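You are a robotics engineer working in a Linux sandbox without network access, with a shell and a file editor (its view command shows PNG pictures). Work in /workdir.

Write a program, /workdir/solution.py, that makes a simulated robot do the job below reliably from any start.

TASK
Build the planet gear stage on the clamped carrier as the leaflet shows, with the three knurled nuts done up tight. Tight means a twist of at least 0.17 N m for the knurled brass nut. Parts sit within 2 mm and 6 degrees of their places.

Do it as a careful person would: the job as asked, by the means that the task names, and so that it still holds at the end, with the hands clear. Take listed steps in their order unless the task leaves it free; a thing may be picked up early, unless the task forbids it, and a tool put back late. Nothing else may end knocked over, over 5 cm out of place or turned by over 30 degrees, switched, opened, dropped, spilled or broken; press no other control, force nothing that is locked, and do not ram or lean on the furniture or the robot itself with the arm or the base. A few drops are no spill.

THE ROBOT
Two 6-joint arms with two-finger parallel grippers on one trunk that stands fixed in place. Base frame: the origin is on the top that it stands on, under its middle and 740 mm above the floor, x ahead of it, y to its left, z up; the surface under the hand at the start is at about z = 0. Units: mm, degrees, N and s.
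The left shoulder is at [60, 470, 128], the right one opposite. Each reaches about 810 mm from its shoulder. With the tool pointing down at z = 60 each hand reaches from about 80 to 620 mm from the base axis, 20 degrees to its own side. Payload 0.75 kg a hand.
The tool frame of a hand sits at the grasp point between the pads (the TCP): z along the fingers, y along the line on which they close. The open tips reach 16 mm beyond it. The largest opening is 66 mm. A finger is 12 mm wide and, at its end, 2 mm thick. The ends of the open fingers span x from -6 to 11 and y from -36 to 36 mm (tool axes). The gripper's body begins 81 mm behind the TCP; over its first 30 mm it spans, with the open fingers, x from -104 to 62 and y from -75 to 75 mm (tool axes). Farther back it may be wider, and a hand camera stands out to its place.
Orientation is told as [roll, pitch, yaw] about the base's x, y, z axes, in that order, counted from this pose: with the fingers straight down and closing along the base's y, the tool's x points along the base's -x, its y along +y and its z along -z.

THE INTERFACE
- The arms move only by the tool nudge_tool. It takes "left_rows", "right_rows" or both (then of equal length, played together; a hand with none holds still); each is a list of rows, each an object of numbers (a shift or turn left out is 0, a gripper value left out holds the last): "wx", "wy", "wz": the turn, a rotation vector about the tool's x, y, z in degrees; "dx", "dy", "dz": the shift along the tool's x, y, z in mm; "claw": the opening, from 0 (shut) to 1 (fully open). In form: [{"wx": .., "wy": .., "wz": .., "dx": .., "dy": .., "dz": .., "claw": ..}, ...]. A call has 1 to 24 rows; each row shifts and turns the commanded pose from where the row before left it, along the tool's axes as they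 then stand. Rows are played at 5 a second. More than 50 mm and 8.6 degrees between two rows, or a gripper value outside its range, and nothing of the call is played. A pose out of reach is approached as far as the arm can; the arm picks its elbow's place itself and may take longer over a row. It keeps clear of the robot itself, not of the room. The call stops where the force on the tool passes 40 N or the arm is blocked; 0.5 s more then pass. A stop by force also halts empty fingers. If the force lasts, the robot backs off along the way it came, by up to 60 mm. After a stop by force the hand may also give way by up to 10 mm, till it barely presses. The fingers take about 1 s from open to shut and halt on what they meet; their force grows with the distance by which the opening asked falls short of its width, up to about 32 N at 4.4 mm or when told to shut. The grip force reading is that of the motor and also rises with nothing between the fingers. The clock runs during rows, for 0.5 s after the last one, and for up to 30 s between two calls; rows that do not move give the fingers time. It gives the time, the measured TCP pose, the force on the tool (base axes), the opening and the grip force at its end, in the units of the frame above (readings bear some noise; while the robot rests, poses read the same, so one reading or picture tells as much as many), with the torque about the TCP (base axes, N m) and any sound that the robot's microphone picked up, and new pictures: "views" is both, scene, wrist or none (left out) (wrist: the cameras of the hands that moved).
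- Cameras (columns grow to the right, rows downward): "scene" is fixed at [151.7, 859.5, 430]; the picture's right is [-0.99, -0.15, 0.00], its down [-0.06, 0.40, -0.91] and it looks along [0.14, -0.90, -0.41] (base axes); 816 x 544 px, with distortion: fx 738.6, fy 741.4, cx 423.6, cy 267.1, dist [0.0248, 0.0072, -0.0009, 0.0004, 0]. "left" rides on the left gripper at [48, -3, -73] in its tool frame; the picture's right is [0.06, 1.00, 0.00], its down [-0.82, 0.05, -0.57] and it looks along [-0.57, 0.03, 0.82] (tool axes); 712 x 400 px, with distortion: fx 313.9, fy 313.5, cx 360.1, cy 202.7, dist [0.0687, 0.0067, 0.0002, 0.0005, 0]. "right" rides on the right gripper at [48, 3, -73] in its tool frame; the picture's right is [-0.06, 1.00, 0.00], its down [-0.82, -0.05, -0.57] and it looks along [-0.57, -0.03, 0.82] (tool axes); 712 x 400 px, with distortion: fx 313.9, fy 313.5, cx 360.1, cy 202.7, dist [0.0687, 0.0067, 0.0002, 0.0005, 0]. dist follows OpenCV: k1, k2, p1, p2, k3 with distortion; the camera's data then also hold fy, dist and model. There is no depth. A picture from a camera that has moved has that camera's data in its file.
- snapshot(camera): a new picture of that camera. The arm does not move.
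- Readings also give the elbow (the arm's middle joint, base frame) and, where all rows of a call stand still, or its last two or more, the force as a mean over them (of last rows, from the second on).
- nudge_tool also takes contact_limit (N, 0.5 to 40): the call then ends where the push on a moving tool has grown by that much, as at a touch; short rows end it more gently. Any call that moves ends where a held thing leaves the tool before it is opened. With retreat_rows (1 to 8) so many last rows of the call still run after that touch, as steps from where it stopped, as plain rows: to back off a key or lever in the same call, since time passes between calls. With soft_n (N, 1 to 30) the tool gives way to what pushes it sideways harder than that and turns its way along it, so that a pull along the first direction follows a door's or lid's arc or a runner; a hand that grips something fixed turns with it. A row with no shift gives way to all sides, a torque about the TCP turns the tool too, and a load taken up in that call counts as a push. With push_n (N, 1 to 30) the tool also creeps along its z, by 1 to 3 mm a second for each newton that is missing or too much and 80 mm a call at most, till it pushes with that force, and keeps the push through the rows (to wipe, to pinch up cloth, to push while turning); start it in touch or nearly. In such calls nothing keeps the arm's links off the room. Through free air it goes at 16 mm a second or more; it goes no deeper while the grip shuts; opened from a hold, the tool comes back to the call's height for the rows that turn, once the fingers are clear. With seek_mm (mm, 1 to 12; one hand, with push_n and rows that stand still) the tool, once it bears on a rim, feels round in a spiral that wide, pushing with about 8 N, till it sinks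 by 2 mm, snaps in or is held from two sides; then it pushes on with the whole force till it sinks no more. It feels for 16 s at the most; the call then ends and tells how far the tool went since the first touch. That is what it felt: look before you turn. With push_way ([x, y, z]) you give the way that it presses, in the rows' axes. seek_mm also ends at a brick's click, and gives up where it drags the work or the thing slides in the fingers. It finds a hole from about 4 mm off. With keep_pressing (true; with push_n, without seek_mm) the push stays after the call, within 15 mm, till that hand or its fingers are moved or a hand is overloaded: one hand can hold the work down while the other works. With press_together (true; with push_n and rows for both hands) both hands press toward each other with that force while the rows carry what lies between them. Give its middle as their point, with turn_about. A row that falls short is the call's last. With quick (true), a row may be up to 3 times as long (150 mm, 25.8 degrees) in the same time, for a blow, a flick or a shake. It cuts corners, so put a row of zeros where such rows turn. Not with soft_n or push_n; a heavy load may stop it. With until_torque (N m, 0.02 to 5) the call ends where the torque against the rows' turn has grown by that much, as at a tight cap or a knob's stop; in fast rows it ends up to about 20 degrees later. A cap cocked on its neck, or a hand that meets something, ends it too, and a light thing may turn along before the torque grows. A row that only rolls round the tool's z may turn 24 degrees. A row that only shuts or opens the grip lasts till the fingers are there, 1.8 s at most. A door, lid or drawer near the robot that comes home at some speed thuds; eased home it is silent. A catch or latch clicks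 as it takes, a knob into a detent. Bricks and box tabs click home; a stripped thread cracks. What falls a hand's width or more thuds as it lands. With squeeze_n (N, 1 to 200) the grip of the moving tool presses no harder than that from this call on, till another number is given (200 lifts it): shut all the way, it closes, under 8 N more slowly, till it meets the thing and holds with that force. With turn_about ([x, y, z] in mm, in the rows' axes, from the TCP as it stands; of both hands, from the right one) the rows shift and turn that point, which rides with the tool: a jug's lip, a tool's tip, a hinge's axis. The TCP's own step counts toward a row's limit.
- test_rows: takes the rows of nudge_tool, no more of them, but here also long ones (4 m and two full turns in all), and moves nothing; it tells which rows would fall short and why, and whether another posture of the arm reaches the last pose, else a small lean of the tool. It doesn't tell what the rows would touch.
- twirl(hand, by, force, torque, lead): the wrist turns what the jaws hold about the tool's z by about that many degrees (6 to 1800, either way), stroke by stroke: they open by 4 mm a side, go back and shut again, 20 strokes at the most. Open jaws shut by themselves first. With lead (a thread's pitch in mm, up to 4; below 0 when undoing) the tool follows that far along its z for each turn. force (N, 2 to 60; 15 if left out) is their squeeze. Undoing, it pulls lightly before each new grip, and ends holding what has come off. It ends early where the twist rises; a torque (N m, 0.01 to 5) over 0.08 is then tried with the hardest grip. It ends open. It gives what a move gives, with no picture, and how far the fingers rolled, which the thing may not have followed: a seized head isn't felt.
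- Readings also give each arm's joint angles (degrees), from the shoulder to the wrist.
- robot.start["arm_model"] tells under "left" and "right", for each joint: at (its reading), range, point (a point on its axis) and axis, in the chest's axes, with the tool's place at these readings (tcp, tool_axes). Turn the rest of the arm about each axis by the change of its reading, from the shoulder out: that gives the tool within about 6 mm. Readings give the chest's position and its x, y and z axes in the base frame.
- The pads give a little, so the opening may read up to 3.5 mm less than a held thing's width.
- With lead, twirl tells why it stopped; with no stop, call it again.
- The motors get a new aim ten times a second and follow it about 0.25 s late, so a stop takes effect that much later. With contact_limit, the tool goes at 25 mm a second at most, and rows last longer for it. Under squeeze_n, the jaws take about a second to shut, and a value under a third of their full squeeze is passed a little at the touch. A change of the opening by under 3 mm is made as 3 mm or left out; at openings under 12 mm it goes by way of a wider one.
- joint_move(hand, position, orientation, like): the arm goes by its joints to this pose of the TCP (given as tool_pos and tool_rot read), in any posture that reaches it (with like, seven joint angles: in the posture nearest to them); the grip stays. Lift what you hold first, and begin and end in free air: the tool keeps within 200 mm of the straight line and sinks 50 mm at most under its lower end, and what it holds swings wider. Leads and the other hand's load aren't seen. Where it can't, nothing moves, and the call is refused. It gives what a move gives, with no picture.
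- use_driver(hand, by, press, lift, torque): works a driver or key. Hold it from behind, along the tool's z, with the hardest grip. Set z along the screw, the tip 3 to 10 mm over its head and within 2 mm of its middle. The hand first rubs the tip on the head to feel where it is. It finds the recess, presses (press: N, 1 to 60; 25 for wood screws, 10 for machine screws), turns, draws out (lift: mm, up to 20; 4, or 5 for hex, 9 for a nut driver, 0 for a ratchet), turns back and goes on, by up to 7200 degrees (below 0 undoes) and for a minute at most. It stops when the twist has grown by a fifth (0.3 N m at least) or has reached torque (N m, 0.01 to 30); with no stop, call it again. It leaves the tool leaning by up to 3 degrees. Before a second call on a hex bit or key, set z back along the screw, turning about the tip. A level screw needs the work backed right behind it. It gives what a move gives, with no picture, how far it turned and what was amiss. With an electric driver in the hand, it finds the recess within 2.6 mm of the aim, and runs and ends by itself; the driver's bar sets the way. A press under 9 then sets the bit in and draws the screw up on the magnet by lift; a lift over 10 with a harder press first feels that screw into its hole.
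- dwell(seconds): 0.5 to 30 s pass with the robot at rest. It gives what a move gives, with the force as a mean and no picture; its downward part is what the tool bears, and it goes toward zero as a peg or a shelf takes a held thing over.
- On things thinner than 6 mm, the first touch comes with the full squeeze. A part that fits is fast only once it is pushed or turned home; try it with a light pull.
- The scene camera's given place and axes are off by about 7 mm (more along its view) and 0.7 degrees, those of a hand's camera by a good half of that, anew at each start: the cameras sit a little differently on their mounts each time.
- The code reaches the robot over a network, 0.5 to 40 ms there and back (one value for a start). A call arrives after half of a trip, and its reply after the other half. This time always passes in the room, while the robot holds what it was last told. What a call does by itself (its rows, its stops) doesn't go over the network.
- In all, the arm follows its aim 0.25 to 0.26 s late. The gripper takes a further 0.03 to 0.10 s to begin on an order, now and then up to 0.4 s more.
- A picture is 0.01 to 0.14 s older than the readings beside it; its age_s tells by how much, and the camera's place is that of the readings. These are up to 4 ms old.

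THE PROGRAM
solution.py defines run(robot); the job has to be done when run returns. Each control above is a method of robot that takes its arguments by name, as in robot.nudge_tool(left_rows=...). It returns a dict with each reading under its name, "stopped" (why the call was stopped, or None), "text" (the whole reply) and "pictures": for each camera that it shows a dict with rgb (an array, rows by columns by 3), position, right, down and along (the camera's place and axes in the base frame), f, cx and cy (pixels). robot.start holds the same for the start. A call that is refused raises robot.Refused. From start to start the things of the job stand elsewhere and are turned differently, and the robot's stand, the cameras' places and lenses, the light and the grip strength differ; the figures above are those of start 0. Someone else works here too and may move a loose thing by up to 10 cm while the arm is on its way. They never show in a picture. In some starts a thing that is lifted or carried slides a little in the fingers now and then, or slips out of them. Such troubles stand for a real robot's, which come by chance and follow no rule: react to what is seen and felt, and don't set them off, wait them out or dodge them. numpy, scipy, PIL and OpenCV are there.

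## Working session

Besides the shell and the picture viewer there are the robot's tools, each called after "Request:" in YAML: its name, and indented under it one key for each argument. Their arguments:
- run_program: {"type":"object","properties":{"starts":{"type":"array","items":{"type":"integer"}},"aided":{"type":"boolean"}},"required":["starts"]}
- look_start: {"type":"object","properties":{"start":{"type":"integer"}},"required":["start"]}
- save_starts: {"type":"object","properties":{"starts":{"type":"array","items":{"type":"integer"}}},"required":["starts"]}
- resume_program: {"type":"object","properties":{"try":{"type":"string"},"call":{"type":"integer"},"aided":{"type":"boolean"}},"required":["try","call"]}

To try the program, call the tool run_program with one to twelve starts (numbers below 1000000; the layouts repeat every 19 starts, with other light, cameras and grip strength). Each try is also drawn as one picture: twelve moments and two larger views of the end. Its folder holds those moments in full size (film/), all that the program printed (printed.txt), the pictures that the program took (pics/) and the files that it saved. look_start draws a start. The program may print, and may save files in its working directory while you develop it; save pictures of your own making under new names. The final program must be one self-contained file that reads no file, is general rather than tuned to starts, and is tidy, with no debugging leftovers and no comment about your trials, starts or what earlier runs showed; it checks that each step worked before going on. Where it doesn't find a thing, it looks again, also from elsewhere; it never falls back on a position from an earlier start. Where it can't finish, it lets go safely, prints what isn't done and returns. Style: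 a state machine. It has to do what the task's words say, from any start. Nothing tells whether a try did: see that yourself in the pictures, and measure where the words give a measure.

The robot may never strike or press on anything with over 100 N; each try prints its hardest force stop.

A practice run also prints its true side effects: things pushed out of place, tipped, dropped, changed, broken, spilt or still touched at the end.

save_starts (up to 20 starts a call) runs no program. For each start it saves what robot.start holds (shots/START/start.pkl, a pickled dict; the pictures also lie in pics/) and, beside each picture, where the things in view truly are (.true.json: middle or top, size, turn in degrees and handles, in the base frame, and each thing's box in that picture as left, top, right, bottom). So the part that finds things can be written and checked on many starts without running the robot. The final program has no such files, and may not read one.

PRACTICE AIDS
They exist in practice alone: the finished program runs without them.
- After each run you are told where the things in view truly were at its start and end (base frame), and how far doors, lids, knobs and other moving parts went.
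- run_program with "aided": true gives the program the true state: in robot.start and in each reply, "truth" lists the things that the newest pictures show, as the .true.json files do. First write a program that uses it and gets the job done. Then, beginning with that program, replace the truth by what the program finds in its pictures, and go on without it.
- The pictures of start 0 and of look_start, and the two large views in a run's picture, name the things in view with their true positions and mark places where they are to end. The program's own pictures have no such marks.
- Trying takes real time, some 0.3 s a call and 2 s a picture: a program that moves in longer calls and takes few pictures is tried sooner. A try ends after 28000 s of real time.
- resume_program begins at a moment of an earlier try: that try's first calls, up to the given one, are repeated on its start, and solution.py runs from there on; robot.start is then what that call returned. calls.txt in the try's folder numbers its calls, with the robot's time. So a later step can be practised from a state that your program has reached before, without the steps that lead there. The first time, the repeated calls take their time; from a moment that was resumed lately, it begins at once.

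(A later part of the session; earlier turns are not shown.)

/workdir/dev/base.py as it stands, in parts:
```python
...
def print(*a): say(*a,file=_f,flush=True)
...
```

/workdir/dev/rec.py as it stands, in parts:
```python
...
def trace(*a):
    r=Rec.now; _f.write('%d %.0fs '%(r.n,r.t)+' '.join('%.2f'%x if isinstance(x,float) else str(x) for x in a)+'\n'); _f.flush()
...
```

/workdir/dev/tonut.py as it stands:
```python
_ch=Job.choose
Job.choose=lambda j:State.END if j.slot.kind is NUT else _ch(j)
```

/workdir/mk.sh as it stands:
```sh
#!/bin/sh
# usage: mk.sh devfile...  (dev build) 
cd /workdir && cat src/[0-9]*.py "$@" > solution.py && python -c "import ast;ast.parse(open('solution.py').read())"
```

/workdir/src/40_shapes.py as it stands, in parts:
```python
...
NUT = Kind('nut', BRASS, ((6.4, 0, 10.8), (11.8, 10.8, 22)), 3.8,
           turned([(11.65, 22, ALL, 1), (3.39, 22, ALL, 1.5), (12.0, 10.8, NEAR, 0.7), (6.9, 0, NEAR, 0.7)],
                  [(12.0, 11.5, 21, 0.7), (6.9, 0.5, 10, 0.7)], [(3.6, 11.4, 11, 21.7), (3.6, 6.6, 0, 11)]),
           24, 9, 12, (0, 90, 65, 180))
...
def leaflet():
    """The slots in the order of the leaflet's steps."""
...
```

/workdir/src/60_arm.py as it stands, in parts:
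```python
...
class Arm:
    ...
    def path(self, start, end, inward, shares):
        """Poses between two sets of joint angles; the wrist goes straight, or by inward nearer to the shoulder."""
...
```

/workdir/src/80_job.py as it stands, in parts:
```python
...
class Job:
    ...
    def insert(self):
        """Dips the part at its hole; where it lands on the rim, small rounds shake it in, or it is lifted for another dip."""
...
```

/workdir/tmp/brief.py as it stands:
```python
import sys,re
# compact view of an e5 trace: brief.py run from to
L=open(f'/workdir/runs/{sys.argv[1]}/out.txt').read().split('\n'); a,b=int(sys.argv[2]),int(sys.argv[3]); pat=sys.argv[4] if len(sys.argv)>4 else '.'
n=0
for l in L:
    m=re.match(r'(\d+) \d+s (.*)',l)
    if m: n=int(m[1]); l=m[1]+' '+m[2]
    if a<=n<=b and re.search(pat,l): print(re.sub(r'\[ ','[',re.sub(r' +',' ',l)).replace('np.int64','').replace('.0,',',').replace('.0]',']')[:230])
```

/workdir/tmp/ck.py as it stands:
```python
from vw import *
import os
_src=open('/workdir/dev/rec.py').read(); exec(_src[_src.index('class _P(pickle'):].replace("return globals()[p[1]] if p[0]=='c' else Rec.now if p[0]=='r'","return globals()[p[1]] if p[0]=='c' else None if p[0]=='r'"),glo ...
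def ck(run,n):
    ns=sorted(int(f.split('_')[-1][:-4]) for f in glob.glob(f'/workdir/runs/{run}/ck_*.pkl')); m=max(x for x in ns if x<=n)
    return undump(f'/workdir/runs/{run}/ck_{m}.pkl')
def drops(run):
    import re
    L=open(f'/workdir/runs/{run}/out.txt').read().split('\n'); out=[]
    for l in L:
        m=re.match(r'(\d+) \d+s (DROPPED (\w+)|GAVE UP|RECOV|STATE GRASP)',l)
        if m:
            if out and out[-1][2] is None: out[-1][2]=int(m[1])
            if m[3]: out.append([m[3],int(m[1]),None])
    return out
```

```bash
cd /workdir; cat src/70_plan.py
```

```text
# ---------------------------------------------------------------- choosing how to hold and move a part

CLEAR = 100.0           # height at which a hand and its load travel
RING_WALL = 46.6        # the radius at which the ring is taken
BESIDE_RING = 71.0      # and that at which the half-shut hand stands clear of it
ASKEW = 8.5             # by how much the line on which the fingers close may leave the level in a nut's stroke
HOVER = pose(None, [0, 0, -110])    # from where the hand makes sure of a part, counted from where it takes it
GAZE = unit(np.array([-0.45, 0, 1]))    # a line of sight of the hand's camera that passes between the fingers
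LOW_FINGER = finger_points(0)[:, 2] > TIP - 20
LEANS = np.arange(-60, 45, 4)       # about the line on which the fingers close; below 0 the camera's side is low


def grasp(kind, tilt, twist, lean, aside=0.0):
    """The tool's pose in the frame of a part that rests with this tilt, as it takes it.

    A lying part is taken by its sides near its top end or, with the tool twisted by a right angle, by its ends.
    """
    rest = kind.rest(tilt)
    if tilt % 180:
        point = apply(rest, [0, aside, kind.height / 2 if twist % 180 else kind.height - kind.hold / 2])
        point[2] = max(point[2] - 7, 1.0)
    elif tilt:
        point = UP * max(kind.height - max(kind.profile)[1] - kind.hold, 4)
    else:
        point = np.array([0, RING_WALL * (kind is RING), kind.height - kind.hold])
    turn = rot([0, 0, twist]) @ TOOL_DOWN @ rot([0, lean, 0])
    lowest = 0.0 if kind is NUT and not lean else 3 - 4.5 * np.clip(lean / 30, -1, 1)
    return inverse(rest) @ pose(turn, point - turn @ [lowest, 0, TIP])


def grasps(kind, tilt):
    twists = range(0, 120, 20) if kind.period else (0, 180) if tilt or kind is RING else (0,)
    holds = [grasp(kind, tilt, twist, lean) for twist in twists for lean in LEANS]
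    if tilt % 180:
        holds += [grasp(kind, tilt, twist, lean, aside) for twist in (-90, 90) for lean in (-24, -12, 0, 12, 24) for aside in (-3.5, 3.5)]
    return np.array(holds)


def headings(period, first=0.0):
    return first + np.arange(0, 360, period or 10)


def poses(part, turns):
    return np.array([replace(part, heading=heading).frame for heading in turns])


def roll_allowed(lean):
    """How far a leaning tool may roll each way before its pads sit too askew on an upright nut."""
    return np.degrees(np.arcsin(np.sin(np.radians(ASKEW)) / np.sin(np.radians(lean)))) if lean > ASKEW else 360.0


def opening_to_ring(tool):
    """The opening at which the back of a finger bears on the centred ring, for a tool beside it in the carrier's frame."""
    ring, openings = Shape(tubes=[(0, 0, 0, RING.radius, DISC, DISC + RING.height)]), np.arange(18, 46, 0.25)
    gaps = [ring.gap(apply(tool, finger_points(opening, np.arange(0, 20, 0.5)))).min() for opening in openings]
    return openings[np.argmax(np.less(gaps, -1))]


@dataclass
class Move:
    """A way to take a part and to bring it to its slot, or else to another resting place."""

    cost: float
    arm: Arm = None
    part: Part = None
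    hold: np.ndarray = None     # the tool's pose in the part's frame
    turn: float = 0.0           # the part's turn on the carrier
    rest: Part = None
    span: float = 0.0           # of a stroke, for a nut


class Planner:
    """Weighs the ways in which the arms can hold things; a cost of 1 is a slight drawback."""

    EASE = np.array([6.0, 10, 25, 60, 20, 110])         # each joint is at ease this far from its limits
    WEIGHTS = np.array([1.0, 1, 2, 1, 1, 0.8])
    DETOUR = 3.0                                        # the cost of setting a part down and taking it anew

    def __init__(self, arms, table):
        self.arms, self.table = arms, table
        self.shunned = []       # the arms and poses with which something has failed

    def strain(self, arm, tools, lift):
        """How awkward each pose is for an arm that must come down to it from lift above; infinite if impossible."""
        margins = np.minimum(arm.margins(tools), arm.margins(shifted(tools, lift * UP)))
        cost = np.clip(1 - margins / self.EASE, 0, 1) @ self.WEIGHTS
        high = np.delete(arm.margins(shifted(tools, CLEAR * UP)), 2, axis=-1)
        for other, tool in self.shunned:
            alike = np.clip(np.einsum('...ij,ij', tools[..., :3, :3], tool[:3, :3]) - 2, 0, 1) ** 5
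            cost = cost + 3 * alike * (other is arm) * (np.linalg.norm(tools[..., :3, 3] - tool[:3, 3], axis=-1) < 60)
        return np.where(np.minimum(margins.min(-1), high.min(-1) + 1) > 1.5, cost, np.inf)

    def body_cost(self, tools, relief):
        points = apply_all(shifted(tools, -10 * UP), BODY)
        return np.where(points[..., 2].min(-1) > -7, self.table.crowding(relief, points), np.inf)

    def at_table(self, arm, part, turns, holds, relief):
        """The cost of holding a resting part, for each hold and each heading; a lying one is best seen from above."""
        tools = poses(part, turns) @ holds[:, None]
        cost = self.strain(arm, tools, 40) + np.where(lean_of(tools) < 61, lean_of(tools) / 25, np.inf)
        cost += 2 * part.lying * ((tools[..., :3, :3] @ GAZE)[..., 2] > -0.6)
        cost[np.delete(arm.margins(tools @ HOVER), 2, axis=-1).min(-1) < 1] = np.inf
        able = np.isfinite(cost)
        fingers = np.array([finger_points(part.opening(hold)) for hold in holds])[np.nonzero(able)[0]]
        fingers = apply_all(shifted(tools[able], 2 * UP), fingers)
        clash = np.clip(3 - self.table.gap(fingers[:, LOW_FINGER], part).min(-1), 0, 5)
        cost[able] += self.body_cost(tools[able], relief) + self.table.crowding(relief, fingers) + 5 * clash
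        return cost

    def at_carrier(self, arm, slot, holds, height, relief):
        """The cost of holding a part at a height in its slot, for each hold and each heading."""
        local = np.array([slot.frame(np.eye(4), height, turn) for turn in headings(slot.kind.period)]) @ holds[:, None]
        tools = self.table.calibration.carrier @ local
        lean = lean_of(tools)
        cost = self.strain(arm, tools, slot.clear - height) + np.where(lean < 41, lean / 8 + ((lean - 14).clip(0) / 7) ** 2, np.inf)
        able = np.isfinite(cost)
        if able.any():
            room = self.table.built.gap(apply_all(local[able], finger_points(slot.kind.width + 6))).min(-1)
            short = min(room.max(), 6) - room
            cost[able] += self.body_cost(tools[able], relief) + short.clip(0) / 2 + 2 * np.minimum(short, 1.5 - room).clip(0)
        return cost

    def fetch(self, slot, parts, active):
        """The best move that brings one of the parts to the slot, or nearer to that."""
        holds, relief = grasps(slot.kind, 0), self.table.relief()
        placing = {arm: self.at_carrier(arm, slot, holds, slot.loose, relief) for arm in self.arms}
        best, picks = Move(np.inf), []
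        for part in parts:
            holds, turns, relief = grasps(part.kind, part.tilt), headings(part.period, part.heading), self.table.relief(part)
            for arm in self.arms:
                picking = self.at_table(arm, part, turns, holds, relief) + 0.3 * (arm is not active)
                ways = [Move(costs.min(), arm, replace(part, heading=turns[costs.argmin()]), hold)
                        for costs, hold in zip(picking, holds)]
                picks.append([way for way in ways if np.isfinite(way.cost)])
                for way, costs in zip(ways, placing[arm] if not part.tilt else ()):
                    if way.cost + costs.min() < best.cost:
                        best = replace(way, cost=way.cost + costs.min(), turn=headings(part.period)[costs.argmin()])
        onward = {arm: cost.min() + self.DETOUR for arm, cost in placing.items()}
        for ways in picks:
            if ways and min(onward.values()) + min(way.cost for way in ways) < best.cost:
                best = min(best, self.shift(ways, onward), key=lambda move: move.cost)
        return best

    def shift(self, ways, onward):
        """The best move to a free spot of the table for a part that one arm holds in one of these ways.

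        onward is what it then costs each arm to bring the part from there to its slot.
        """
        arm, part, kind = ways[0].arm, ways[0].part, ways[0].part.kind
        holds, relief = np.array([way.hold for way in ways]), self.table.relief(part)
        spots = self.table.cells[::4, ::4][self.table.widened(relief, kind.radius + 40)[::4, ::4] < 5]
        over = np.array([pose(TOOL_DOWN, [*spot, 30]) for spot in spots]).reshape(-1, 4, 4)
        ease = {other: self.strain(other, over, 60) for other in self.arms}
        later = np.min([onward[other] + ease[other] for other in self.arms], 0) + np.linalg.norm(spots - part.place, axis=1) / 400
        lying = [tilt for tilt in kind.tilts if tilt % 180]
        askew = 0.4 * np.degrees(np.arctan2(kind.profile[0][0], kind.height / 2))
        best, tried = Move(np.inf), []
        for index in np.argsort(later + ease[arm]):
            if len(tried) == 8:
                break
            if any(norm(spots[index] - spot) < 60 for spot in tried):
                continue
            tried.append(spots[index])
            for tilt in lying if part.tilt == 180 else (0, askew, *lying) if part.tilt else (0,):
                rest, turns = Part(kind, tilt, spots[index]), headings(0)
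                cost = self.at_table(arm, rest, turns, holds, relief) + later[index] + 0.5 * (tilt == askew)
                cost += np.array([way.cost for way in ways])[:, None]
                if tilt in lying:
                    cost += 4 * self.DETOUR + self.at_table(arm, rest, turns, grasp(kind, tilt, 180, -44)[None], relief)
                way, turn = np.unravel_index(cost.argmin(), cost.shape)
                if cost.min() < best.cost:
                    best = replace(ways[way], cost=cost.min(), rest=replace(rest, heading=turns[turn]))
        return best

    def strokes(self, slot, active):
        """The best way to turn a nut on its stud by rolling the wrist; its hold is that at a stroke's start."""
        best, turns = Move(np.inf), headings(0)
        holds = np.array([pose(TOOL_DOWN @ rot([0, lean, 0]), UP * (NUT.height - NUT.hold / 2))
                          @ pose(None, [-1, 0, NUT.hold / 2 - TIP]) for lean in LEANS])
        places = np.array([slot.frame(self.table.calibration.carrier, slot.seat, turn) for turn in turns])
        for arm in self.arms:
            for hold, lean, costs in zip(holds, abs(LEANS), self.at_carrier(arm, slot, holds, slot.seat, self.table.relief())):
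                angles = arm.chain.solve(places @ hold) - arm.error
                back, on = (np.clip(arm.chain.room_to_roll(angles, way) - 4, 1, roll_allowed(lean)) for way in (-1, 1))
                costs = costs + 300 / (back + on) + 0.5 * (arm is not active)
                at = costs.argmin()
                if costs[at] < best.cost:
                    best = Move(costs[at], arm, None, hold @ upright(0, 0, 0, -back[at]), turns[at], span=back[at] + on[at])
        return best

    def push(self, astray, active):
        """The best way to hold the hand beside the ring, on the side to which this has strayed."""
        slot = next(slot for slot in leaflet() if slot.kind is RING)
        holds = np.array([grasp(RING, 0, twist, lean) for twist in (0, 180) for lean in LEANS])
        holds, turns = shifted(holds, (0, BESIDE_RING - RING_WALL, 2)), headings(0)
        amiss = wrap(yaw_of(self.table.calibration.carrier) + turns + 90 - bearing_of(astray))
        moves = []
        for arm in self.arms:
            costs = self.at_carrier(arm, slot, holds, slot.seat, self.table.relief()) + (amiss / 14) ** 2 + 0.5 * (arm is not active)
            hold, turn = np.unravel_index(costs.argmin(), costs.shape)
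            moves.append(Move(costs.min(), arm, hold=slot.frame(np.eye(4), slot.seat, turns[turn]) @ holds[hold]))
        return min(moves, key=lambda move: move.cost)

    def overlook(self, place, ways, arms):
        """The arm and the pose from which a camera looks at a place from near, about along one of these ways, if any can."""
        turns = np.array([rot([0, 0, heading]) @ TOOL_DOWN @ rot([0, lean, 0])
                          for heading in range(0, 360, 15) for lean in range(-40, 31, 10)])
        amiss, options = np.degrees(np.arccos((turns @ GAZE @ unit(np.array(ways)).T).max(-1))), []
        for rank, arm in enumerate(arms):
            tools = np.array([pose(turn, place - turn @ (arm.mount[:3, 3] + 200 * GAZE)) for turn in turns])
            costs = self.strain(arm, tools, 0) / 2 + self.body_cost(tools, self.table.relief()) + amiss / 10
            options.append((costs.min() + 0.7 * rank, arm, tools[costs.argmin()]))
        cost, arm, tool = min(options, key=lambda option: option[0])
        return (arm, tool) if np.isfinite(cost) else (None, None)

    def inward(self, arm, target, points):
        """How far the arm should draw in on its way to a pose, for the sake of these points of the hand."""
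        def cost(inward):
            tools = np.array(arm.path(arm.angles, arm.joints_for(target), inward, np.linspace(0, 1, 16)))
            past = np.clip(-arm.chain.margins(arm.chain.solve(tools)).min(), 0, 10)
            return self.table.crowding(relief, apply_all(tools, points)).sum() + 3 * past + inward / 100

        relief = self.table.relief()
        return min((0, 70, 150), key=cost)
```

```bash
cd /workdir; echo "024_start145 191" > dev/resume.txt
```

```text
(no output)
```

Request:
resume_program:
  try: "024_start145"
  call: 191
  aided: true

```text
start 145: the program ran to its end; ended at 773 s after 90 calls; force stops 0; side effects: none; picture: runs/027_start145/film.png
truly, at the start (base frame, mm): planet pin middle [239.0, 257.0, 20.0], turned -127.0 degrees; flanged bronze bush middle [378.0, -81.0, 10.0], turned -87.0 degrees; planet gear middle [257.0, 188.0, 8.0], turned 134.0 degrees; planet pin middle [88.0, 198.0, 20.0], turned 69.0 degrees; flanged bronze bush middle [137.0, 50.0, 10.0], turned -58.0 degrees; planet gear middle [128.0, 312.0, 8.0], turned 52.0 degrees; planet pin middle [200.0, 81.0, 20.0], turned 65.0 degrees; flanged bronze bush middle [277.0, 105.0, 10.0], turned 131.0 degrees; planet gear middle [148.0, 213.0, 8.0], turned 109.0 degrees; toothed ring gear middle [36.0, -276.0, 9.0], turned -72.0 degrees; sun gear shaft middle [298.0, -414.0, 27.0], turned 7.0 degrees; carrier top plate middle [488.0, -384.0, 9.0], turned 72.0 degrees; sun shaft bearing middle [172.0, -94.0, 4.0], turned 125.0 degrees; knurled brass nut middle [305.0, -331.0, 11.0], turned -137.0 degrees; knurled brass nut middle [144.0, -289.0, 11.0], turned -1.0 degrees; knurled brass nut middle [351.0, -205.0, 11.0], turned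 62.0 degrees
truly, at the end (base frame, mm): flanged bronze bush middle [312.0, -75.0, 34.0], turned -178.0 degrees; planet gear middle [272.0, -99.0, 34.0], turned -108.0 degrees; planet gear middle [271.0, -52.0, 34.0], turned 59.0 degrees; toothed ring gear middle [285.0, -75.0, 33.0], turned 17.0 degrees; sun gear shaft middle [285.0, -75.0, 41.0], turned 17.0 degrees; carrier top plate middle [285.0, -76.0, 53.0], turned -90.0 degrees; sun shaft bearing middle [285.0, -75.0, 58.0], turned -59.0 degrees; knurled brass nut middle [305.0, -331.0, 11.0], turned -137.0 degrees; knurled brass nut middle [144.0, -289.0, 11.0], turned -1.0 degrees; knurled brass nut middle [351.0, -205.0, 11.0], turned 62.0 degrees; safety goggles middle [605.0, 375.0, 37.0], turned -105.0 degrees; masking tape middle [605.0, -545.0, 13.0], turned -80.0 degrees
Not done: nut, nut, nut. Stopped at the nut, as None.
399 773
```

```bash
cd /workdir; python tmp/brief.py 027_start145 190 240; ls runs/020_start119/ck_4[4-7]* ; python tmp/brief.py 020_start119 452 470;  ls runs/020_start116/ck_6[6-8]*; python tmp/brief.py 020_start116 668 684
```

```text
191 STATE LOST 9
192 grip 0 -> 0.0
193 grip 18 -> 17.8
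193 STATE SEARCH 9
193 STATE INSPECT 9
195 leads [(0.37, [204, -68], 0.0)]
195 truly [([187, -107, 22], 14, -14.0)]
197 EXAMINED ring cant [-1.3 -2.7] heading 0 [190.6 -107.6 17.9] level 8.9 score 0.42 truly [([187, -107, 22], 14, -14.0)]
197 STATE SEARCH 9
197 STATE INSPECT 9
199 leads [(0.25, [208, -73], 0.0), (0.25, [144, -102], 0.0)]
199 truly [([187, -107, 22], 14, -14.0)]
201 EXAMINED ring cant [6.1 -1.6] heading 0 [187.9 -105.7 4.3] level -4.7 score 0.00 truly [([187, -107, 22], 14, -14.0)]
201 STATE SEARCH 9
201 STATE INSPECT 9
203 leads [(0.28, [214, -151], 0.0), (0.17, [152, -92], 0.0)]
203 truly [([187, -107, 22], 14, -14.0)]
206 EXAMINED ring cant [5.2 -12.3] heading 0 [188.8 -108.4 19.8] level 10.8 score 0.67 truly [([187, -107, 22], 14, -14.0)]
206 STATE CHOOSE 9
206 PLAN ring right cost 1.3 at [188.8 -108.4] tilt 0 score 2.00 lean 13 span 12 
206 STATE APPROACH 9
209 lying True 0.25 [188.9 -108.4 18.4] -150 [([187, -107, 22], 14, -14.0)]
210 lying True 0.18 [188.9 -108.3 17.8] -150 [([187, -107, 22], 14, -14.0)]
210 STATE GRASP 9
211 dip r [-0.7 0.1 0.9] F [1.9 1.3 3.2]
211 lying True 0.07 [188.9 -108.4 18. ] -150 [([187, -107, 22], 14, -14.0)]
212 grip 0 -> 11.9
213 held 0.64/0.50 n131 [0.1 -0.4 -0.7 0.6 -0. -0. ] h 69.1 sw 0
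213 STATE CARRY 9
214 see car 0.59 n689 [0.1 0. 0. 0. ] 
214 held 0.74/0.74 n134 [0.2 0.1 0. 0. 0.1 -0.1] h 54.5 sw 0
215 see car 0.52 n733 [0. -0.1 -0. -0. ] 
215 held 0.69/0.72 n135 [-0. -0.1 0. 0.1 0. 0. ] h 26.2 sw 0
215 STATE INSERT 9
216 dip r [-1. -0.8 -4.1] h 3.1 off 1.7 tilt 1.0 F [0.1 0.4 -0.5]
216 see car 0.47 n611 [0. 0.1 -0.1 -0. ] 
216 held 0.66/0.68 n135 [-0. 0. 0. -0.1 0.1 0. ] h 3.2 sw 0
217 dip [-0.2 -0.6 -1.6] h -6.4 off 0.7 tilt 0.3 F [0.1 0.9 -1.1]
217 held 0.62/0.63 n138 [-0. -0. 0.1 0. 0.1 0. ] h -6.5 sw 0
217 STATE LOWER 9
218 dip [-0.3 -0.8 -3.1] h -13.0 off 1.0 tilt 0.2 F [2. 1.6 -1.9]
219 dip [-0.2 -0.2 -1.7] h -14.6 off 0.3 tilt 0.1 F [-0.9 -1.3 0.1]
219 held 0.58/0.58 n139 [-0. -0. 0.2 0.2 -0. 0. ] h -14.8 sw 0
220 grip 18 -> 17.8
220 STATE CHECK 9
221 see car 0.56 n834 [-0. -0. 0.1 0. ] 
221 placed 0.77 n153 [0.1 0.1 -0.7 0.5 0.3 0. ] TRUE [285. -75.] [24, 42] t0 y17.0
221 placed 0.40 n173 [2. -2.9 3.5 0.8 1.9 0. ] TRUE [285. -75.] [24, 42] t0 y17.0
221 STATE CHOOSE 10
221 PLAN sun right cost 0.0 at [298.8 -416.1] tilt 0 score 2.41 lean 0 span 10 
221 STATE APPROACH 10
222 see part 0.52 n88 [0.4 -0.1 -0.1 -0. ] TRUE [298. -414.] [0, 54] t0 y7.0
223 see part 0.59 n136 [-0. -0.3 -0. 0. ] TRUE [298. -414.] [0, 54] t0 y7.0
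223 STATE GRASP 10
224 dip r [0.8 -0.2 2.5] F [1.5 -1. 3.4]
224 see part 0.54 n164 [-0.1 0. -0.2 -0. ] TRUE [298. -414.] [0, 54] t0 y7.0
225 dip r [0.6 0. 1.1] F [1.5 -0.1 5.3]
226 grip 0 -> 9.1
227 held 0.58/0.58 n107 [0.1 -0. 0.3 0. -0.4 0. ] h 70.8 sw 0
227 STATE CARRY 10
228 see car 0.54 n634 [-0. -0. 0. 0.] 
228 held 0.64/0.62 n106 [-0.1 -0. 0.1 0. -0.1 -0. ] h 67.7 sw 0
229 see car 0.54 n676 [-0.1 -0. -0.1 -0. ] 
229 held 0.64/0.63 n105 [-0. 0. 0.1 0. 0. 0. ] h 39.4 sw 0
229 STATE INSERT 10
230 dip r [0.4 -0.3 -1.9] h 5.1 off 0.4 tilt 0.1 F [1.2 0.7 3. ]
230 see car 0.53 n698 [-0.1 -0. -0.2 -0. ] 
230 held 0.58/0.57 n104 [0. -0.1 0.1 0.1 0.1 0. ] h 5.2 sw 0
231 dip [0.1 -0.7 -1.8] h -6.8 off 0.8 tilt 0.3 F [1.6 1. 3.3]
231 held 0.65/0.65 n105 [0. -0. -0.1 0.1 -0. 0. ] h -6.7 sw 1
231 STATE LOWER 10
232 dip [0.5 0.1 -0.1] h -13.8 off 0.3 tilt 0.3 F [1.3 0.2 1.9]
233 dip [0.1 0.3 -0.2] h -16.2 off 0.3 tilt 0.2 F [3.8 5.6 9.5]
234 dip [0. 0.3 0. ] h -16.2 off 0.3 tilt 0.2 F [3.1 5.1 8.8]
234 held 0.65/0.66 n106 [-0.1 -0.1 0. 0.1 -0. 0. ] h -16.2 sw 1
235 grip 16 -> 16.1
235 STATE CHECK 10
236 see car 0.50 n816 [0. 0. -0.1 0. ] 
236 placed 0.55 n106 [0.2 0.2 1.1 -0.1 -0.4 0. ] TRUE [285. -75.] [14, 68] t0 y16.0
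236 placed 0.53 n110 [-0.2 0.1 4.4 -0. -1. 0. ] TRUE [285. -75.] [14, 68] t0 y16.0
236 STATE CHOOSE 11
236 PLAN plate right cost 0.5 at [485.7 -386. ] tilt 0 score 2.96 lean 0 span 32 
236 STATE APPROACH 11
237 see part 0.72 n359 [1.5 -0.7 -1. -0. ] TRUE [488. -384.] [0, 17] t0 y72.0
238 see part 0.51 n664 [0.3 -0.5 -0.6 -0. ] TRUE [488. -384.] [0, 17] t0 y72.0
238 STATE GRASP 11
239 dip r [-0.3 1.3 -0.8] F [1. -0.1 2.7]
239 see part 0.45 n759 [0.1 0.1 -0.3 -0.1] TRUE [488. -384.] [0, 17] t0 y72.0
240 grip 0 -> 33.2
runs/020_start119/ck_442.pkl
runs/020_start119/ck_447.pkl
runs/020_start119/ck_45.pkl
runs/020_start119/ck_454.pkl
runs/020_start119/ck_456.pkl
runs/020_start119/ck_458.pkl
runs/020_start119/ck_462.pkl
runs/020_start119/ck_463.pkl
runs/020_start119/ck_467.pkl
runs/020_start119/ck_471.pkl
runs/020_start119/ck_479.pkl
452 dip r [0.7 1.4 0.6] F [0.1 -0.2 4. ]
453 grip 0 -> 33.1
454 held 0.48/0.49 n656 [-0.5 -0.1 0.5 0.1 -0.3 0.4]
454 STATE CARRY 15
455 see car 0.68 n156 [-0.1 -0.1 0. 0. ] 
455 held 0.41/0.48 n668 [0.5 -0.1 -0.5 0.2 0.3 -0.1]
456 DROPPED plate [288. 29.8 96.7]
456 SETBACK 1 it slipped from the fingers at [288. 29.8 96.7]
456 STATE LOST 15
457 grip 0 -> 0.0
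458 grip 38 -> 38.0
458 STATE CHECK 15
459 see car 0.32 n651 [0. 0. 0. -0.] 
459 placed 0.22 n525 [-1.1 7.9 9.4 -3.9 -2.1 1.4] TRUE [282. 33.] [49, 90] t13 y47.0
459 placed 0.16 n537 [-1. 7.8 14.2 -4.3 -2.9 0.5] TRUE [282. 33.] [49, 90] t13 y47.0
461 see car 0.25 n656 [-0.3 0.5 0.1 -0.2] 
461 placed 0.12 n530 [-0.5 -0.2 0.8 -0.2 0.1 -0.7] TRUE [282. 33.] [49, 90] t13 y47.0
461 placed 0.14 n557 [0.2 0.1 6.7 0.3 0.1 -0.2] TRUE [282. 33.] [49, 90] t13 y47.0
462 see car 0.28 n707 [-0. -0.2 0.1 0. ] 
462 placed 0.19 n613 [-1.2 7.5 9.1 -4.6 -2.4 0.9] TRUE [282. 33.] [49, 90] t13 y47.0
462 placed 0.16 n626 [-1.4 7.8 14.8 -2.7 -2.6 -1.1] TRUE [282. 33.] [49, 90] t13 y47.0
462 SETBACK 2 it was not seen in its place at [289.4 32. 104.1]
462 STATE LOST 15
462 STATE SEARCH 15
463 leads [(0.25, [333, 85], 10.0)]
463 truly [([282, 33, 69], 13, 47.0)]
463 STATE INSPECT 15
465 leads [(0.18, [321, -44], 10.0)]
465 truly [([282, 33, 69], 13, 47.0)]
467 EXAMINED plate 0 heading 0 [302.7 38.7 18.5] level 10.0 score 0.00 truly [([282, 33, 69], 13, 47.0)]
467 STATE SEARCH 15
467 STATE INSPECT 15
468 leads []
468 truly [([282, 33, 69], 13, 47.0)]
469 EXAMINED plate 0 heading -40 [317.2 -32.4 10.1] level 1.6 score 0.25 truly [([282, 33, 69], 13, 47.0)]
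469 STATE SEARCH 15
470 leads []
470 truly [([282, 33, 69], 13, 47.0)]
runs/020_start116/ck_66.pkl
runs/020_start116/ck_663.pkl
runs/020_start116/ck_665.pkl
runs/020_start116/ck_667.pkl
runs/020_start116/ck_670.pkl
runs/020_start116/ck_675.pkl
runs/020_start116/ck_676.pkl
runs/020_start116/ck_680.pkl
runs/020_start116/ck_683.pkl
runs/020_start116/ck_689.pkl
668 see car 0.38 n583 [0. -0. 0. -0.] 
668 placed 0.36 n151 [0.5 -0.3 0.9 -1.7 -0.1 -0. ] TRUE [237. -26.] [24, 42] t0 y-153.0
668 placed 0.43 n156 [0.5 1. 6.3 1.8 1.8 -0. ] TRUE [237. -26.] [24, 42] t0 y-153.0
670 see car 0.41 n563 [-0. 0. -0. -0.] 
670 placed 0.68 n173 [2.8 -1. -1.4 -0.1 0.9 -0. ] TRUE [237. -26.] [24, 42] t0 y-153.0
670 placed 0.28 n186 [-2.8 1.7 3.9 -0.7 -3.2 0. ] TRUE [237. -26.] [24, 42] t0 y-153.0
670 STATE CHOOSE 15
670 PLAN plate right cost 0.2 at [457.1 -309.7] tilt 0 score 8.04 lean 0 span 32 
670 STATE APPROACH 15
671 see part 0.73 n374 [0.3 -0.1 -0. 0. ] TRUE [457. -315.] [0, 17] t0 y145.0
672 see part 0.51 n680 [0.3 -0.2 -0. 0.1] TRUE [457. -315.] [0, 17] t0 y145.0
672 STATE GRASP 15
673 dip [1.2 0.3 1.2] F [0.4 0.1 3.2]
673 see part 0.45 n787 [-0.1 0.1 0.2 -0.1] TRUE [457. -315.] [0, 17] t0 y145.0
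674 grip 0 -> 33.2
675 held 0.44/0.44 n700 [-0.5 -0. 0.2 0.4 -0.3 0.3]
675 STATE CARRY 15
676 DROPPED plate [249.3 -79.6 124.8]
676 SETBACK 1 it slipped from the fingers at [249.3 -79.6 124.8]
676 STATE LOST 15
677 grip 0 -> 0.0
678 grip 38 -> 38.1
678 STATE SEARCH 15
680 leads [(0.85, [268, -168], 0.0)]
680 truly [([258, -169, 27], 30, -133.0)]
680 STATE INSPECT 15
681 leads [(0.84, [261, -164], 0.0)]
681 truly [([258, -169, 27], 30, -133.0)]
682 EXAMINED plate 0 heading -40 [268.9 -162.8 17.9] level 9.4 score 0.30 truly [([258, -169, 27], 30, -133.0)]
682 STATE SEARCH 15
683 leads [(0.24, [289, 29], 10.0)]
683 truly [([258, -169, 27], 30, -133.0)]
683 STATE INSPECT 15
```

```bash
cd /workdir; cat src/60_arm.py; ls dev; cat dev/rec.py | sed -n 1,200p | grep -n "undump\|class _\|persistent" 
```

```text
# ---------------------------------------------------------------- one arm

class Blocked(Exception):
    """A move could not be made, or was stopped on its way."""


class Slipped(Exception):
    """The part has left the fingers."""


class Arm:
    """Moves one hand to true poses and looks through its camera."""

    ROW_SHIFT, ROW_TURN, ROW_ROLL, ROWS = 40.0, 7.8, 23.0, 23
    EMPTY = 4.0         # shut fingers that stand wider than this hold something
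    LAG = np.array([0.14, -0.3, -0.1, 0.05, -0.2, -0.05])   # by which the joints trail their command in a descent
    PLAY = np.array([0.27, 0.35, 0.85, 0.1, 0.0, 0.1])      # what friction adds to it when they turn back
    LOAD_PLAY = np.array([0, 0.18, 0, 0, 0, 0])             # and how that grows with each N m that they bear

    def __init__(self, robot, hand, calibration):
        self.robot, self.hand, self.calibration = robot, hand, calibration
        self.chain = Chain(robot.start, hand)
        self.angles = np.array(robot.start[f'{hand}_joint angles'])[JOINTS]
        self.laden = False
        self.usual_lag = self.LAG
        self.read(robot.start)
        self.resync()
        self.mount, self.mount_score = None, -1.0
        self.find_mount()

    def read(self, reply):
        angles = np.array(reply[f'{self.hand}_joint angles'])[JOINTS]
        self.calibration.travelled(self.hand, angles - self.angles)
        turn = Rotation.from_euler('xyz', reply[f'{self.hand}_tool_rot'], degrees=True).as_matrix()
        self.read_tool = pose(turn @ TOOL_DOWN, reply[f'{self.hand}_tool_pos'])
        self.angles = angles
        self.opening = reply[f'{self.hand}_opening']
        self.force = np.array(reply[f'{self.hand}_wrist_force'])
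        self.torque = np.array(reply[f'{self.hand}_wrist_torque'])
        self.picture = reply.get('pictures', {}).get(self.hand)

    def resync(self):
        """After a call that chose its own end, the commanded pose is only about the measured one."""
        self.command, self.lag, self.anchored = self.angles, self.usual_lag, False

    def anchor(self):
        """Makes the commanded pose known again, by a move on the spot."""
        frame = self.chain.forward(self.command)
        orientation = Rotation.from_matrix(frame[:3, :3] @ TOOL_DOWN.T).as_euler('xyz', degrees=True)
        try:
            self.read(self.robot.joint_move(hand=self.hand, position=frame[:3, 3].tolist(), orientation=orientation.tolist(),
                                            like=np.insert(self.command, 2, 0).tolist()))
        except self.robot.Refused:
            return
        self.anchored = True

    @property
    def error(self):
        return self.calibration.error(self.hand, self.chain, self.angles)

    @property
    def tool(self):
        """The tool's true pose."""
        return self.chain.forward(self.angles + self.error) @ inverse(self.chain.forward(self.angles)) @ self.read_tool

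    def joints_for(self, target):
        """The readings at which the tool truly has this pose."""
        angles = self.chain.solve(target)
        angles = angles - self.calibration.error(self.hand, self.chain, angles - self.error)
        if self.chain.margins(angles).min() < -1:
            raise Blocked(f'the {self.hand} hand cannot reach {np.round(target[:3, 3])}')
        return angles

    def margins(self, targets):
        """About how far each joint stays from its limits at each of many poses."""
        return self.chain.margins(self.chain.solve(targets) - self.error)

    def within_reach(self, target):
        """The pose, drawn towards the shoulder as far as the arm's length calls for."""
        inward = unit((self.chain.shoulder - wrist_of(target)) * (1, 1, 0))
        targets = np.array([shifted(target, inward * by) for by in range(0, 200, 4)])
        return targets[np.argmax(self.margins(targets)[:, 2] > 3)]

    def nudge(self, rows, look=False, **options):
        """Plays rows; tells whether the call ran to its end."""
        if look:
            rows, options = rows + [{}], dict(options, views='wrist')
        reply = self.robot.nudge_tool(**{f'{self.hand}_rows': rows}, **options)
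        self.read(reply)
        whole = not reply['stopped'] and not any('out of reach' in key for key in reply)
        if not whole:
            self.resync()
        if self.laden and (self.opening < self.EMPTY or 'left the tool' in str(reply['stopped'])):
            raise Slipped()
        return whole

    def play(self, legs, end, opening=None, look=False, **options):
        """Sends the command through lists of poses, a call for each, to these joint angles."""
        frame, self.command = self.chain.forward(self.command), end
        for leg in legs:
            rows = [row for a, b in zip([frame] + leg, leg) for row in self.rows(a, b)]
            frame = leg[-1]
            if opening is not None and leg is legs[0]:
                rows[0]['claw'] = float(min(opening / FULL_OPENING, 1))
            for first in range(0, len(rows), self.ROWS):
                last = leg is legs[-1] and first + self.ROWS >= len(rows)
                if not self.nudge(rows[first:first + self.ROWS], look and last, **options):
                    return False
        return True

    @staticmethod
    def rows(a, b):
        """The fewest rows that lead from one pose to another."""
        step = step_between(a, b)
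        count = int(max(norm(step[:3]) / 48, norm(step[3:]) / 8.4)) + 1
        frames = [stepped(a, step * share) for share in np.linspace(0, 1, count + 1)]
        steps = [inverse(here) @ there for here, there in zip(frames, frames[1:])]
        return [dict(zip(('dx', 'dy', 'dz', 'wx', 'wy', 'wz'), map(float, np.r_[s[:3, 3], rotvec(s)]))) for s in steps]

    def path(self, start, end, inward, shares):
        """Poses between two sets of joint angles; the wrist goes straight, or by inward nearer to the shoulder."""
        first, last = self.chain.forward(start), self.chain.forward(end)
        ends = np.array([wrist_of(first), wrist_of(last)]) - self.chain.shoulder
        inner = min(200.0, *np.linalg.norm(ends[:, :2], axis=1))
        frames = []
        for share in shares:
            turn = self.chain.forward(start + share * (end - start))[:3, :3]
            out = (ends[0] + share * (ends[1] - ends[0])) * (1, 1, 0)
            place = self.chain.shoulder + unit(out) * max(norm(out) - inward * np.sin(np.pi * share), inner)
            place += HAND_LENGTH * turn[:, 2]
            frames.append(pose(turn, [*place[:2], first[2, 3] + share * (last[2, 3] - first[2, 3])]))
        return frames

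    def legs(self, start, end, pace, inward):
        """The poses of the rows along a path: one eased list for each call."""
        samples = self.path(start, end, inward, np.linspace(0, 1, 13))
        steps = np.array([step_between(a, b) for a, b in zip(samples, samples[1:])])
        length = 12 * max(np.linalg.norm(steps[:, :3], axis=1).max() / pace,
                          np.linalg.norm(steps[:, 3:], axis=1).max() / self.ROW_TURN)
        calls = int(length // 20) + 1
        for count in range(1, self.ROWS):
            speeds = np.minimum(np.minimum(np.arange(1, count + 1), np.arange(count, 0, -1)), 3) / 3
            if speeds.sum() >= length / calls:
                break
        return [self.path(start, end, inward, (call + np.cumsum(speeds) / speeds.sum()) / calls) for call in range(calls)]

    def go(self, target, pace=ROW_SHIFT, inward=0.0, **options):
        """Moves to a true pose, allowing for the joints' friction; pace is the longest step of a row."""
        goal = self.joints_for(target)
        play = self.PLAY + self.LOAD_PLAY * self.chain.load(goal)
        self.lag, trail = self.usual_lag, self.usual_lag - play * (goal - self.angles < -0.15)
        if not self.play(self.legs(self.angles + trail, goal + trail, pace, inward), goal + trail, **options):
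            raise Blocked(f'the {self.hand} arm was stopped on its way')

    def rise(self, by, pace=25.0, **options):
        """Goes straight up as far as the arm's length allows, and from there on towards the shoulder."""
        targets = np.array([shifted(self.tool, UP * height) for height in np.linspace(0, by, 11)])
        straight = np.cumprod(self.margins(targets)[:, 2] > 3).sum()
        if 2 < straight < len(targets):
            self.go(targets[straight - 1], pace)
        self.go(self.within_reach(targets[-1]), pace, **options)

    def dip(self, target, rise=0.0, circle=0.0, twist=0.0, about=None, **options):
        """Comes straight down towards a pose, aiming off by the lag that the joints have shown.

        With rise, it first goes up to so far over the pose, so that every joint comes the same way again.
        With circle, it ends in a small round, which shakes what it holds into a hole.
        With twist, it ends in a turn to and fro about the vertical through the point about.
        """
        goal = self.joints_for(target)
        rates = self.chain.rates(goal)
        end, path = goal + self.lag, []
        if rise:
            back = np.array([0.55, 1.9, 0, 0, 0, 0])
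            top = self.chain.solve(shifted(self.chain.forward(end), rise * UP))
            path = [self.command - (0, back[1] + 0.5, 0, 0, 0, 0), top - back, top - back, top]
        start = path[-1] if path else self.command
        count = int(np.clip(abs(rates[2] @ (end - start)) / 2.5 + 1, 2, 10))
        path += [start + (end - start) * np.sin(share) for share in np.linspace(0, 1.3, count + 1)[1:-1]] + [end]
        frames = [self.chain.forward(angles) for angles in path]
        last = frames[-1]
        if circle:
            frames += [shifted(last, np.r_[polar(circle, angle), 0]) for angle in range(0, 420, 60)] + [last]
        if twist:
            frames += [spun(last, twist * share, last[:3, 3] + about - target[:3, 3])
                       for share in (0.5, 1, 0.5, 0, -0.5, -1, -0.5, 0)]
        if not self.play([frames], end, **options):
            raise Blocked(f'the {self.hand} arm was stopped on its way down')

    def probe(self, target, **options):
        """Dips to a pose in free air, and learns from where the tool comes to rest."""
        self.dip(target, rise=11, **options)
        self.usual_lag = self.usual_lag + 0.3 * np.clip(self.command - self.angles - self.usual_lag, -1, 1)
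        self.learn_lag(target)

    def learn_lag(self, target, share=0.6):
        """Takes note that the last dip should have ended at this pose."""
        miss = np.linalg.solve(self.chain.rates(self.angles), step_between(self.tool, target))
        self.lag = self.lag + share * np.clip(miss, -2.5, 2.5)

    def roll(self, angle, step=ROW_ROLL, still=0, look=False):
        """Turns the wrist alone, clockwise as the hand sees it, step degrees a row, and then stands still for some rows."""
        count = int(abs(angle) / step) + 2
        speeds = np.minimum(np.minimum(np.arange(1, count + 1), np.arange(count, 0, -1)), 2)
        rows = [{'wz': float(turn)} for turn in angle * speeds / speeds.sum()] + [{}] * still
        self.command = self.command + (0, 0, 0, 0, 0, angle * self.chain.signs[5])
        if not self.nudge(rows, look):
            raise Blocked(f'the {self.hand} wrist was stopped in its turn')

    @property
    def twist(self):
        """The torque (N m) with which what it holds resists a clockwise turn."""
        return -float(self.torque @ self.read_tool[:3, 2])

    def grip(self, opening, **options):
        self.laden = False
        self.nudge([{'claw': float(min(opening / FULL_OPENING, 1))}], **options)

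    def raw_view(self):
        """The picture that came with the last move, or a new one."""
        if self.picture is None:
            self.picture = self.robot.snapshot(camera=self.hand)['pictures'][self.hand]
        return View(self.picture)

    def find_mount(self):
        """Finds how the camera truly sits, from the open fingers in its picture."""
        mount, score = camera_mount(self.raw_view(), self.read_tool, self.opening)
        if score > self.mount_score:
            self.mount, self.mount_score = mount, score

    def view(self):
        view = self.raw_view()
        view.camera = self.tool @ self.mount
        blank_fingers(view, self.tool, self.opening)
        return view

    def sight(self, view, shape, frame, on_carrier, scatter, least, cover=()):
        """Finds the carrier or the watched part in the view; a fit that scores least tunes the calibration."""
        rates = self.calibration.sensitivity(self.hand, self.chain, self.angles, frame, on_carrier)
        spread = self.calibration.spread(rates, scatter)
        fit = view.find(shape, frame, spread, cover)
        if fit.score >= least:
            seen = inverse(view.camera) @ fit.pose
            self.calibration.update(rates, spread, step_between(frame, fit.pose), fit.info)
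            view.camera = self.tool @ self.mount
            fit.pose = view.camera @ seen
        return fit


base.py
drops.py
drops2.py
e1.py
e2.py
e3.py
e4.py
e5.py
e6.py
e7.py
e8.py
grips.py
hooks.py
nuts.py
pushes.py
rec.py
resume.txt
stress.py
sunturn.py
tonut.py
32:class _P(pickle.Pickler):
33:    def persistent_id(s,o):
38:class _U(pickle.Unpickler):
39:    def persistent_load(s,p): return globals()[p[1]] if p[0]=='c' else Rec.now if p[0]=='r' else State[p[1]] if p[0]=='s' else next(k for k in KINDS if k.name==p[1])
43:class _P(_P):
44:    def persistent_id(s,o):
46:        return super().persistent_id(o)
52:def undump(name): return _U(open(name,'rb')).load()
```

```bash
cd /workdir; cat > dev/oldck.py <<'EOF'
def prepare(job):
    if not hasattr(job,'pushes'): job.pushes=0
    for a in job.arms:
        if not hasattr(a,'usual_lag'): a.usual_lag=a.LAG
    job.todo=[s for s in leaflet()][-len(job.todo):] if job.todo[-1].kind is NUT else job.todo
    trace('TODO',[s.kind.name for s in job.todo])
EOF
./mk.sh dev/rec.py dev/hooks.py dev/tonut.py dev/oldck.py; cat dev/drops2.py | head -60; echo "020_start119 462" > dev/resume.txt; python - <<'EOF'
import sys; sys.path.insert(0,'tmp')
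from ck import *
j=ck('020_start119',462); print(j.state,[s.kind.name for s in j.todo], j.held)
j=ck('020_start116',676); print(j.state,[s.kind.name for s in j.todo], j.held)
EOF
```

```text
ORDER=(0,3,13,10,6,12,9,11)
CYCLES={'pin':2,'bush':2,'planet':1,'sun':2,'bearing':1,'nut':2,'ring':1,'plate':1}
def prepare(job):
    if len(job.todo)==16: job.todo=[job.todo[i] for i in ORDER]; job.dropped={}; job.hidden=[]; job.drop_at=None
    global RNG; RNG=np.random.default_rng(int(abs(job.arms[0].angles).sum()*100))
_cred=Table.credible
Table.credible=lambda t,kind:[p for p in _cred(t,kind) if not any(k is kind and not p.tilt and norm(p.place-x)<15 for k,x in JOB[0].hidden) or t.__dict__.get('losing')]
_lose=Table.lose
def _l2(t,kind): t.losing=True; _lose(t,kind); t.losing=False
Table.lose=_l2
_grip=Arm.grip
def _g2(a,opening,**k):
    _grip(a,opening,**k); j=JOB[0]; kind=j.slot.kind
    j.drop_at=None
    if j.state is State.GRASP and opening==0 and not j.move.part.tilt and not j.move.part.level and j.dropped.get(kind.name,0)<CYCLES[kind.name]:
        j.drop_at=Rec.now.t+RNG.uniform(1.5,6)
Arm.grip=_g2
_nu=Arm.nudge
def _n2(a,rows,look=False,**k):
    j=JOB[0]
    if j and j.drop_at and a.laden:
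        i=max(int((j.drop_at-Rec.now.t)/.2),0)
        if i<len(rows):
            kind=j.slot.kind; j.drop_at=None
            if kind.name not in j.dropped: j.hidden+=[(kind,p.place.copy()) for p in j.table.credible(kind) if p.score>.3 and not p.tilt]
            j.dropped[kind.name]=j.dropped.get(kind.name,0)+1; j.setbacks=0; j.planner.shunned=[]
            rows=[dict(r) for r in rows[:i+3]]; rows[i]['claw']=float(min((a.opening+9)/66,1)); a.laden=False
            _nu(a,rows); a.resync(); trace('DROPPED',kind.name,a.tool[:3,3]); raise Slipped()
    return _nu(a,rows,look,**k)
Arm.nudge=_n2
_carry=Job.carry
def _c2(j):
    if j.drop_at: return _carry(j)
    trace('RECOVERED ALL',j.slot.kind.name)
    if j.plan_rest(): j.set_down()
    return _next(j)
Job.carry=_c2
def _ins(j):
    j.drop_at=None; j.arm.rise(30); trace('NO DROP'); return _c2(j)
Job.insert=_ins
def _next(j):
    if j.held is not None: j.let_go(40)
    j.todo=j.todo[1:]; j.setbacks=0; j.table.lose(None); j.planner.shunned=[]; j.drop_at=None; return State.CHOOSE
_sb=Job.setback
def _sb2(j,state,trouble):
    o=_sb(j,state,trouble)
    if j.setbacks>13: trace('GAVE UP',j.slot.kind.name); return _next(j)
    return o
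Job.setback=_sb2
State.LOST ['plate'] None
State.LOST ['plate'] [[-0.49 -0.87  0.01  2.6 ]
 [-0.87  0.49  0.01 -0.08]
 [-0.01 -0.   -1.   26.84]
 [ 0.    0.    0.    1.  ]]
```

Request:
resume_program:
  try: "020_start119"
  call: 462
  aided: true

```text
start 119: the program ran to its end; ended at 1343 s after 18 calls; force stops 8, the hardest at 58 N; side effects: none; picture: runs/028_start119/film.png
truly, at the start (base frame, mm): planet pin middle [288.0, 432.0, 20.0], turned -39.0 degrees; flanged bronze bush middle [370.0, -165.0, 10.0], turned 118.0 degrees; planet gear middle [202.0, 161.0, 8.0], turned -102.0 degrees; planet pin middle [414.0, 156.0, 20.0], turned 6.0 degrees; flanged bronze bush middle [428.0, -22.0, 10.0], turned 137.0 degrees; planet gear middle [410.0, 65.0, 8.0], turned 88.0 degrees; planet pin middle [283.0, 288.0, 20.0], turned 25.0 degrees; planet gear middle [207.0, 305.0, 8.0], turned -48.0 degrees; toothed ring gear middle [278.0, -161.0, 9.0], turned -10.0 degrees; carrier top plate middle [290.0, -323.0, 9.0], turned 11.0 degrees; sun shaft bearing middle [126.0, -311.0, 4.0], turned 83.0 degrees; knurled brass nut middle [119.0, -197.0, 11.0], turned 113.0 degrees; knurled brass nut middle [141.0, -129.0, 11.0], turned 62.0 degrees; knurled brass nut middle [71.0, -312.0, 11.0], turned -126.0 degrees; leaflet middle [589.0, 54.0, 133.0], turned -85.0 degrees
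truly, at the end (base frame, mm): planet pin middle [288.0, 432.0, 20.0], turned -39.0 degrees; flanged bronze bush middle [313.0, 25.0, 34.0], turned -150.0 degrees; planet gear middle [202.0, 161.0, 8.0], turned -102.0 degrees; planet pin middle [252.0, 238.0, 20.0], turned 166.0 degrees; flanged bronze bush middle [428.0, -22.0, 10.0], turned 137.0 degrees; planet gear middle [440.0, 78.0, 8.0], turned -3.0 degrees; planet pin middle [283.0, 288.0, 20.0], turned 25.0 degrees; flanged bronze bush middle [103.0, 196.0, 10.0], turned 138.0 degrees; planet gear middle [207.0, 305.0, 8.0], turned -48.0 degrees; toothed ring gear middle [467.0, -339.0, 9.0], turned -26.0 degrees; sun gear shaft middle [292.0, -29.0, 37.0], turned -175.0 degrees; carrier top plate middle [285.0, 25.0, 53.0], turned 150.0 degrees; sun shaft bearing middle [405.0, -115.0, 4.0], turned -53.0 degrees; knurled brass nut middle [119.0, -197.0, 11.0], turned 113.0 degrees; knurled brass nut middle [191.0, -197.0, 11.0], turned 49.0 degrees; knurled brass nut middle [287.0, 201.0, 12.0], turned 177.0 degrees
CRASH
101 1343
```

```bash
cd /workdir; python tmp/brief.py 028_start119 460 490; echo "020_start116 676" > dev/resume.txt
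```

```text
462 TODO ['plate']
462 STATE LOST 15
462 STATE SEARCH 15
462 STATE INSPECT 15
463 leads []
463 truly [([282, 33, 69], 13, 47.0)]
465 EXAMINED plate cant [-0.1 -12.2] heading 16 [283.1 35.9 66.8] level 58.3 score 0.53 truly [([282, 33, 69], 13, 47.0)]
465 STATE CHOOSE 15
465 PLAN plate right cost 0.7 at [283.1 35.9] tilt 0 score 2.00 lean 12 span 32 
465 STATE APPROACH 15
467 lying True 0.20 [282.9 36. 66.4] 16 [([282, 33, 69], 13, 47.0)]
468 lying True 0.21 [282.3 35.9 66.6] 16 [([282, 33, 69], 13, 47.0)]
468 STATE GRASP 15
469 dip r [-1.2 0.1 -0.4] F [1.2 3. 7.1]
469 lying True 0.15 [282.4 36.1 66.8] 16 [([282, 33, 69], 13, 47.0)]
470 grip 0 -> 33.1
471 held 0.48/0.47 n558 [-1.7 -0.1 -0.2 0.3 -3.8 -0. ] h 46.4 sw 4
471 STATE CARRY 15
472 see car 0.66 n148 [-0. 0. -0. -0.] 
472 held 0.44/0.44 n528 [0.5 -0.2 -0.4 -0.4 0.1 0.6] h 35.2 sw 4
473 see car 0.72 n174 [-0.1 -0.1 -0. -0. ] 
473 held 0.44/0.45 n697 [0. 0. -0. 0.1 0. 0.1] h 12.0 sw 4
473 STATE INSERT 15
474 dip r [-0.8 0.6 -4.3] h 2.7 off 1.1 tilt 0.4 F [-1.8 -1.4 1.7]
474 see car 0.73 n207 [-0. 0.2 -0.2 -0. ] 
474 held 0.45/0.46 n377 [-0. 0. 0. 0.1 -0.1 0.1] h 2.8 sw 4
475 dip [-0.4 -0.4 -2.9] h -7.9 off 0.8 tilt 0.4 F [2.1 4. 2.3]
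475 held 0.45/0.45 n374 [-0.1 -0. 0.1 0. -0.1 0. ] h -8.0 sw 4
475 STATE LOWER 15
476 dip [0.2 0.7 1.6] h -13.4 off 0.8 tilt 0.2 F [1. 1.2 3.7]
477 dip [-0.8 -0. -2. ] h -20.0 off 0.8 tilt 0.1 F [1.9 5.6 5.4]
478 dip [-0.7 0.2 -0.4] h -20.4 off 0.7 tilt 0.0 F [2.7 5. 5.5]
478 held 0.49/0.49 n314 [-0.6 0.2 0.4 -0.1 -0.5 -0.4] h -20.8 sw 4
479 grip 38 -> 38.4
479 STATE CHECK 15
480 see car 0.41 n637 [0.1 -0. -0. 0. ] 
480 placed 0.59 n471 [-0.4 0.8 -2.1 0.7 0.4 0.5] TRUE [285. 25.] [44, 61] t0 y150.0
480 placed 0.37 n503 [0.4 -0.8 1.8 -1.7 -0.5 0.5] TRUE [285. 25.] [44, 61] t0 y150.0
480 STATE CHOOSE 16
480 Traceback (most recent call last):
 File "solution.py", line 2562, in run
 JOB[0]=job; globals().get('prepare',lambda job:None)(job); job.run(); trace('END',len(job.todo),job.trouble)
 ~~~~~~~^^
 File "solution.py", line 1822, in run
 self.step()
 ~~~~~~~~~^^
 File "solution.py", line 2553, in _s2
 trace('STATE',j.state.name,16-len(j.todo)); _step(j)
 ~~~~~^^^
 File "solution.py", line 1827, in step
 self.state = getattr(self, self.state.name.lower())()
 ~~~~~~~~~~~~~~~~~~~~~~~~~~~~~~~~~~~~~~^^
 File "solution.py", line 2594, in <lambda>
 Job.choose=lambda j:State.END if j.slot.kind is NUT else _ch(j)
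 ^^^^^^
 File "solution.py", line 1843, in slot
 return self.todo[0]
 ~~~~~~~~~^^^
IndexError: list index out of range
```

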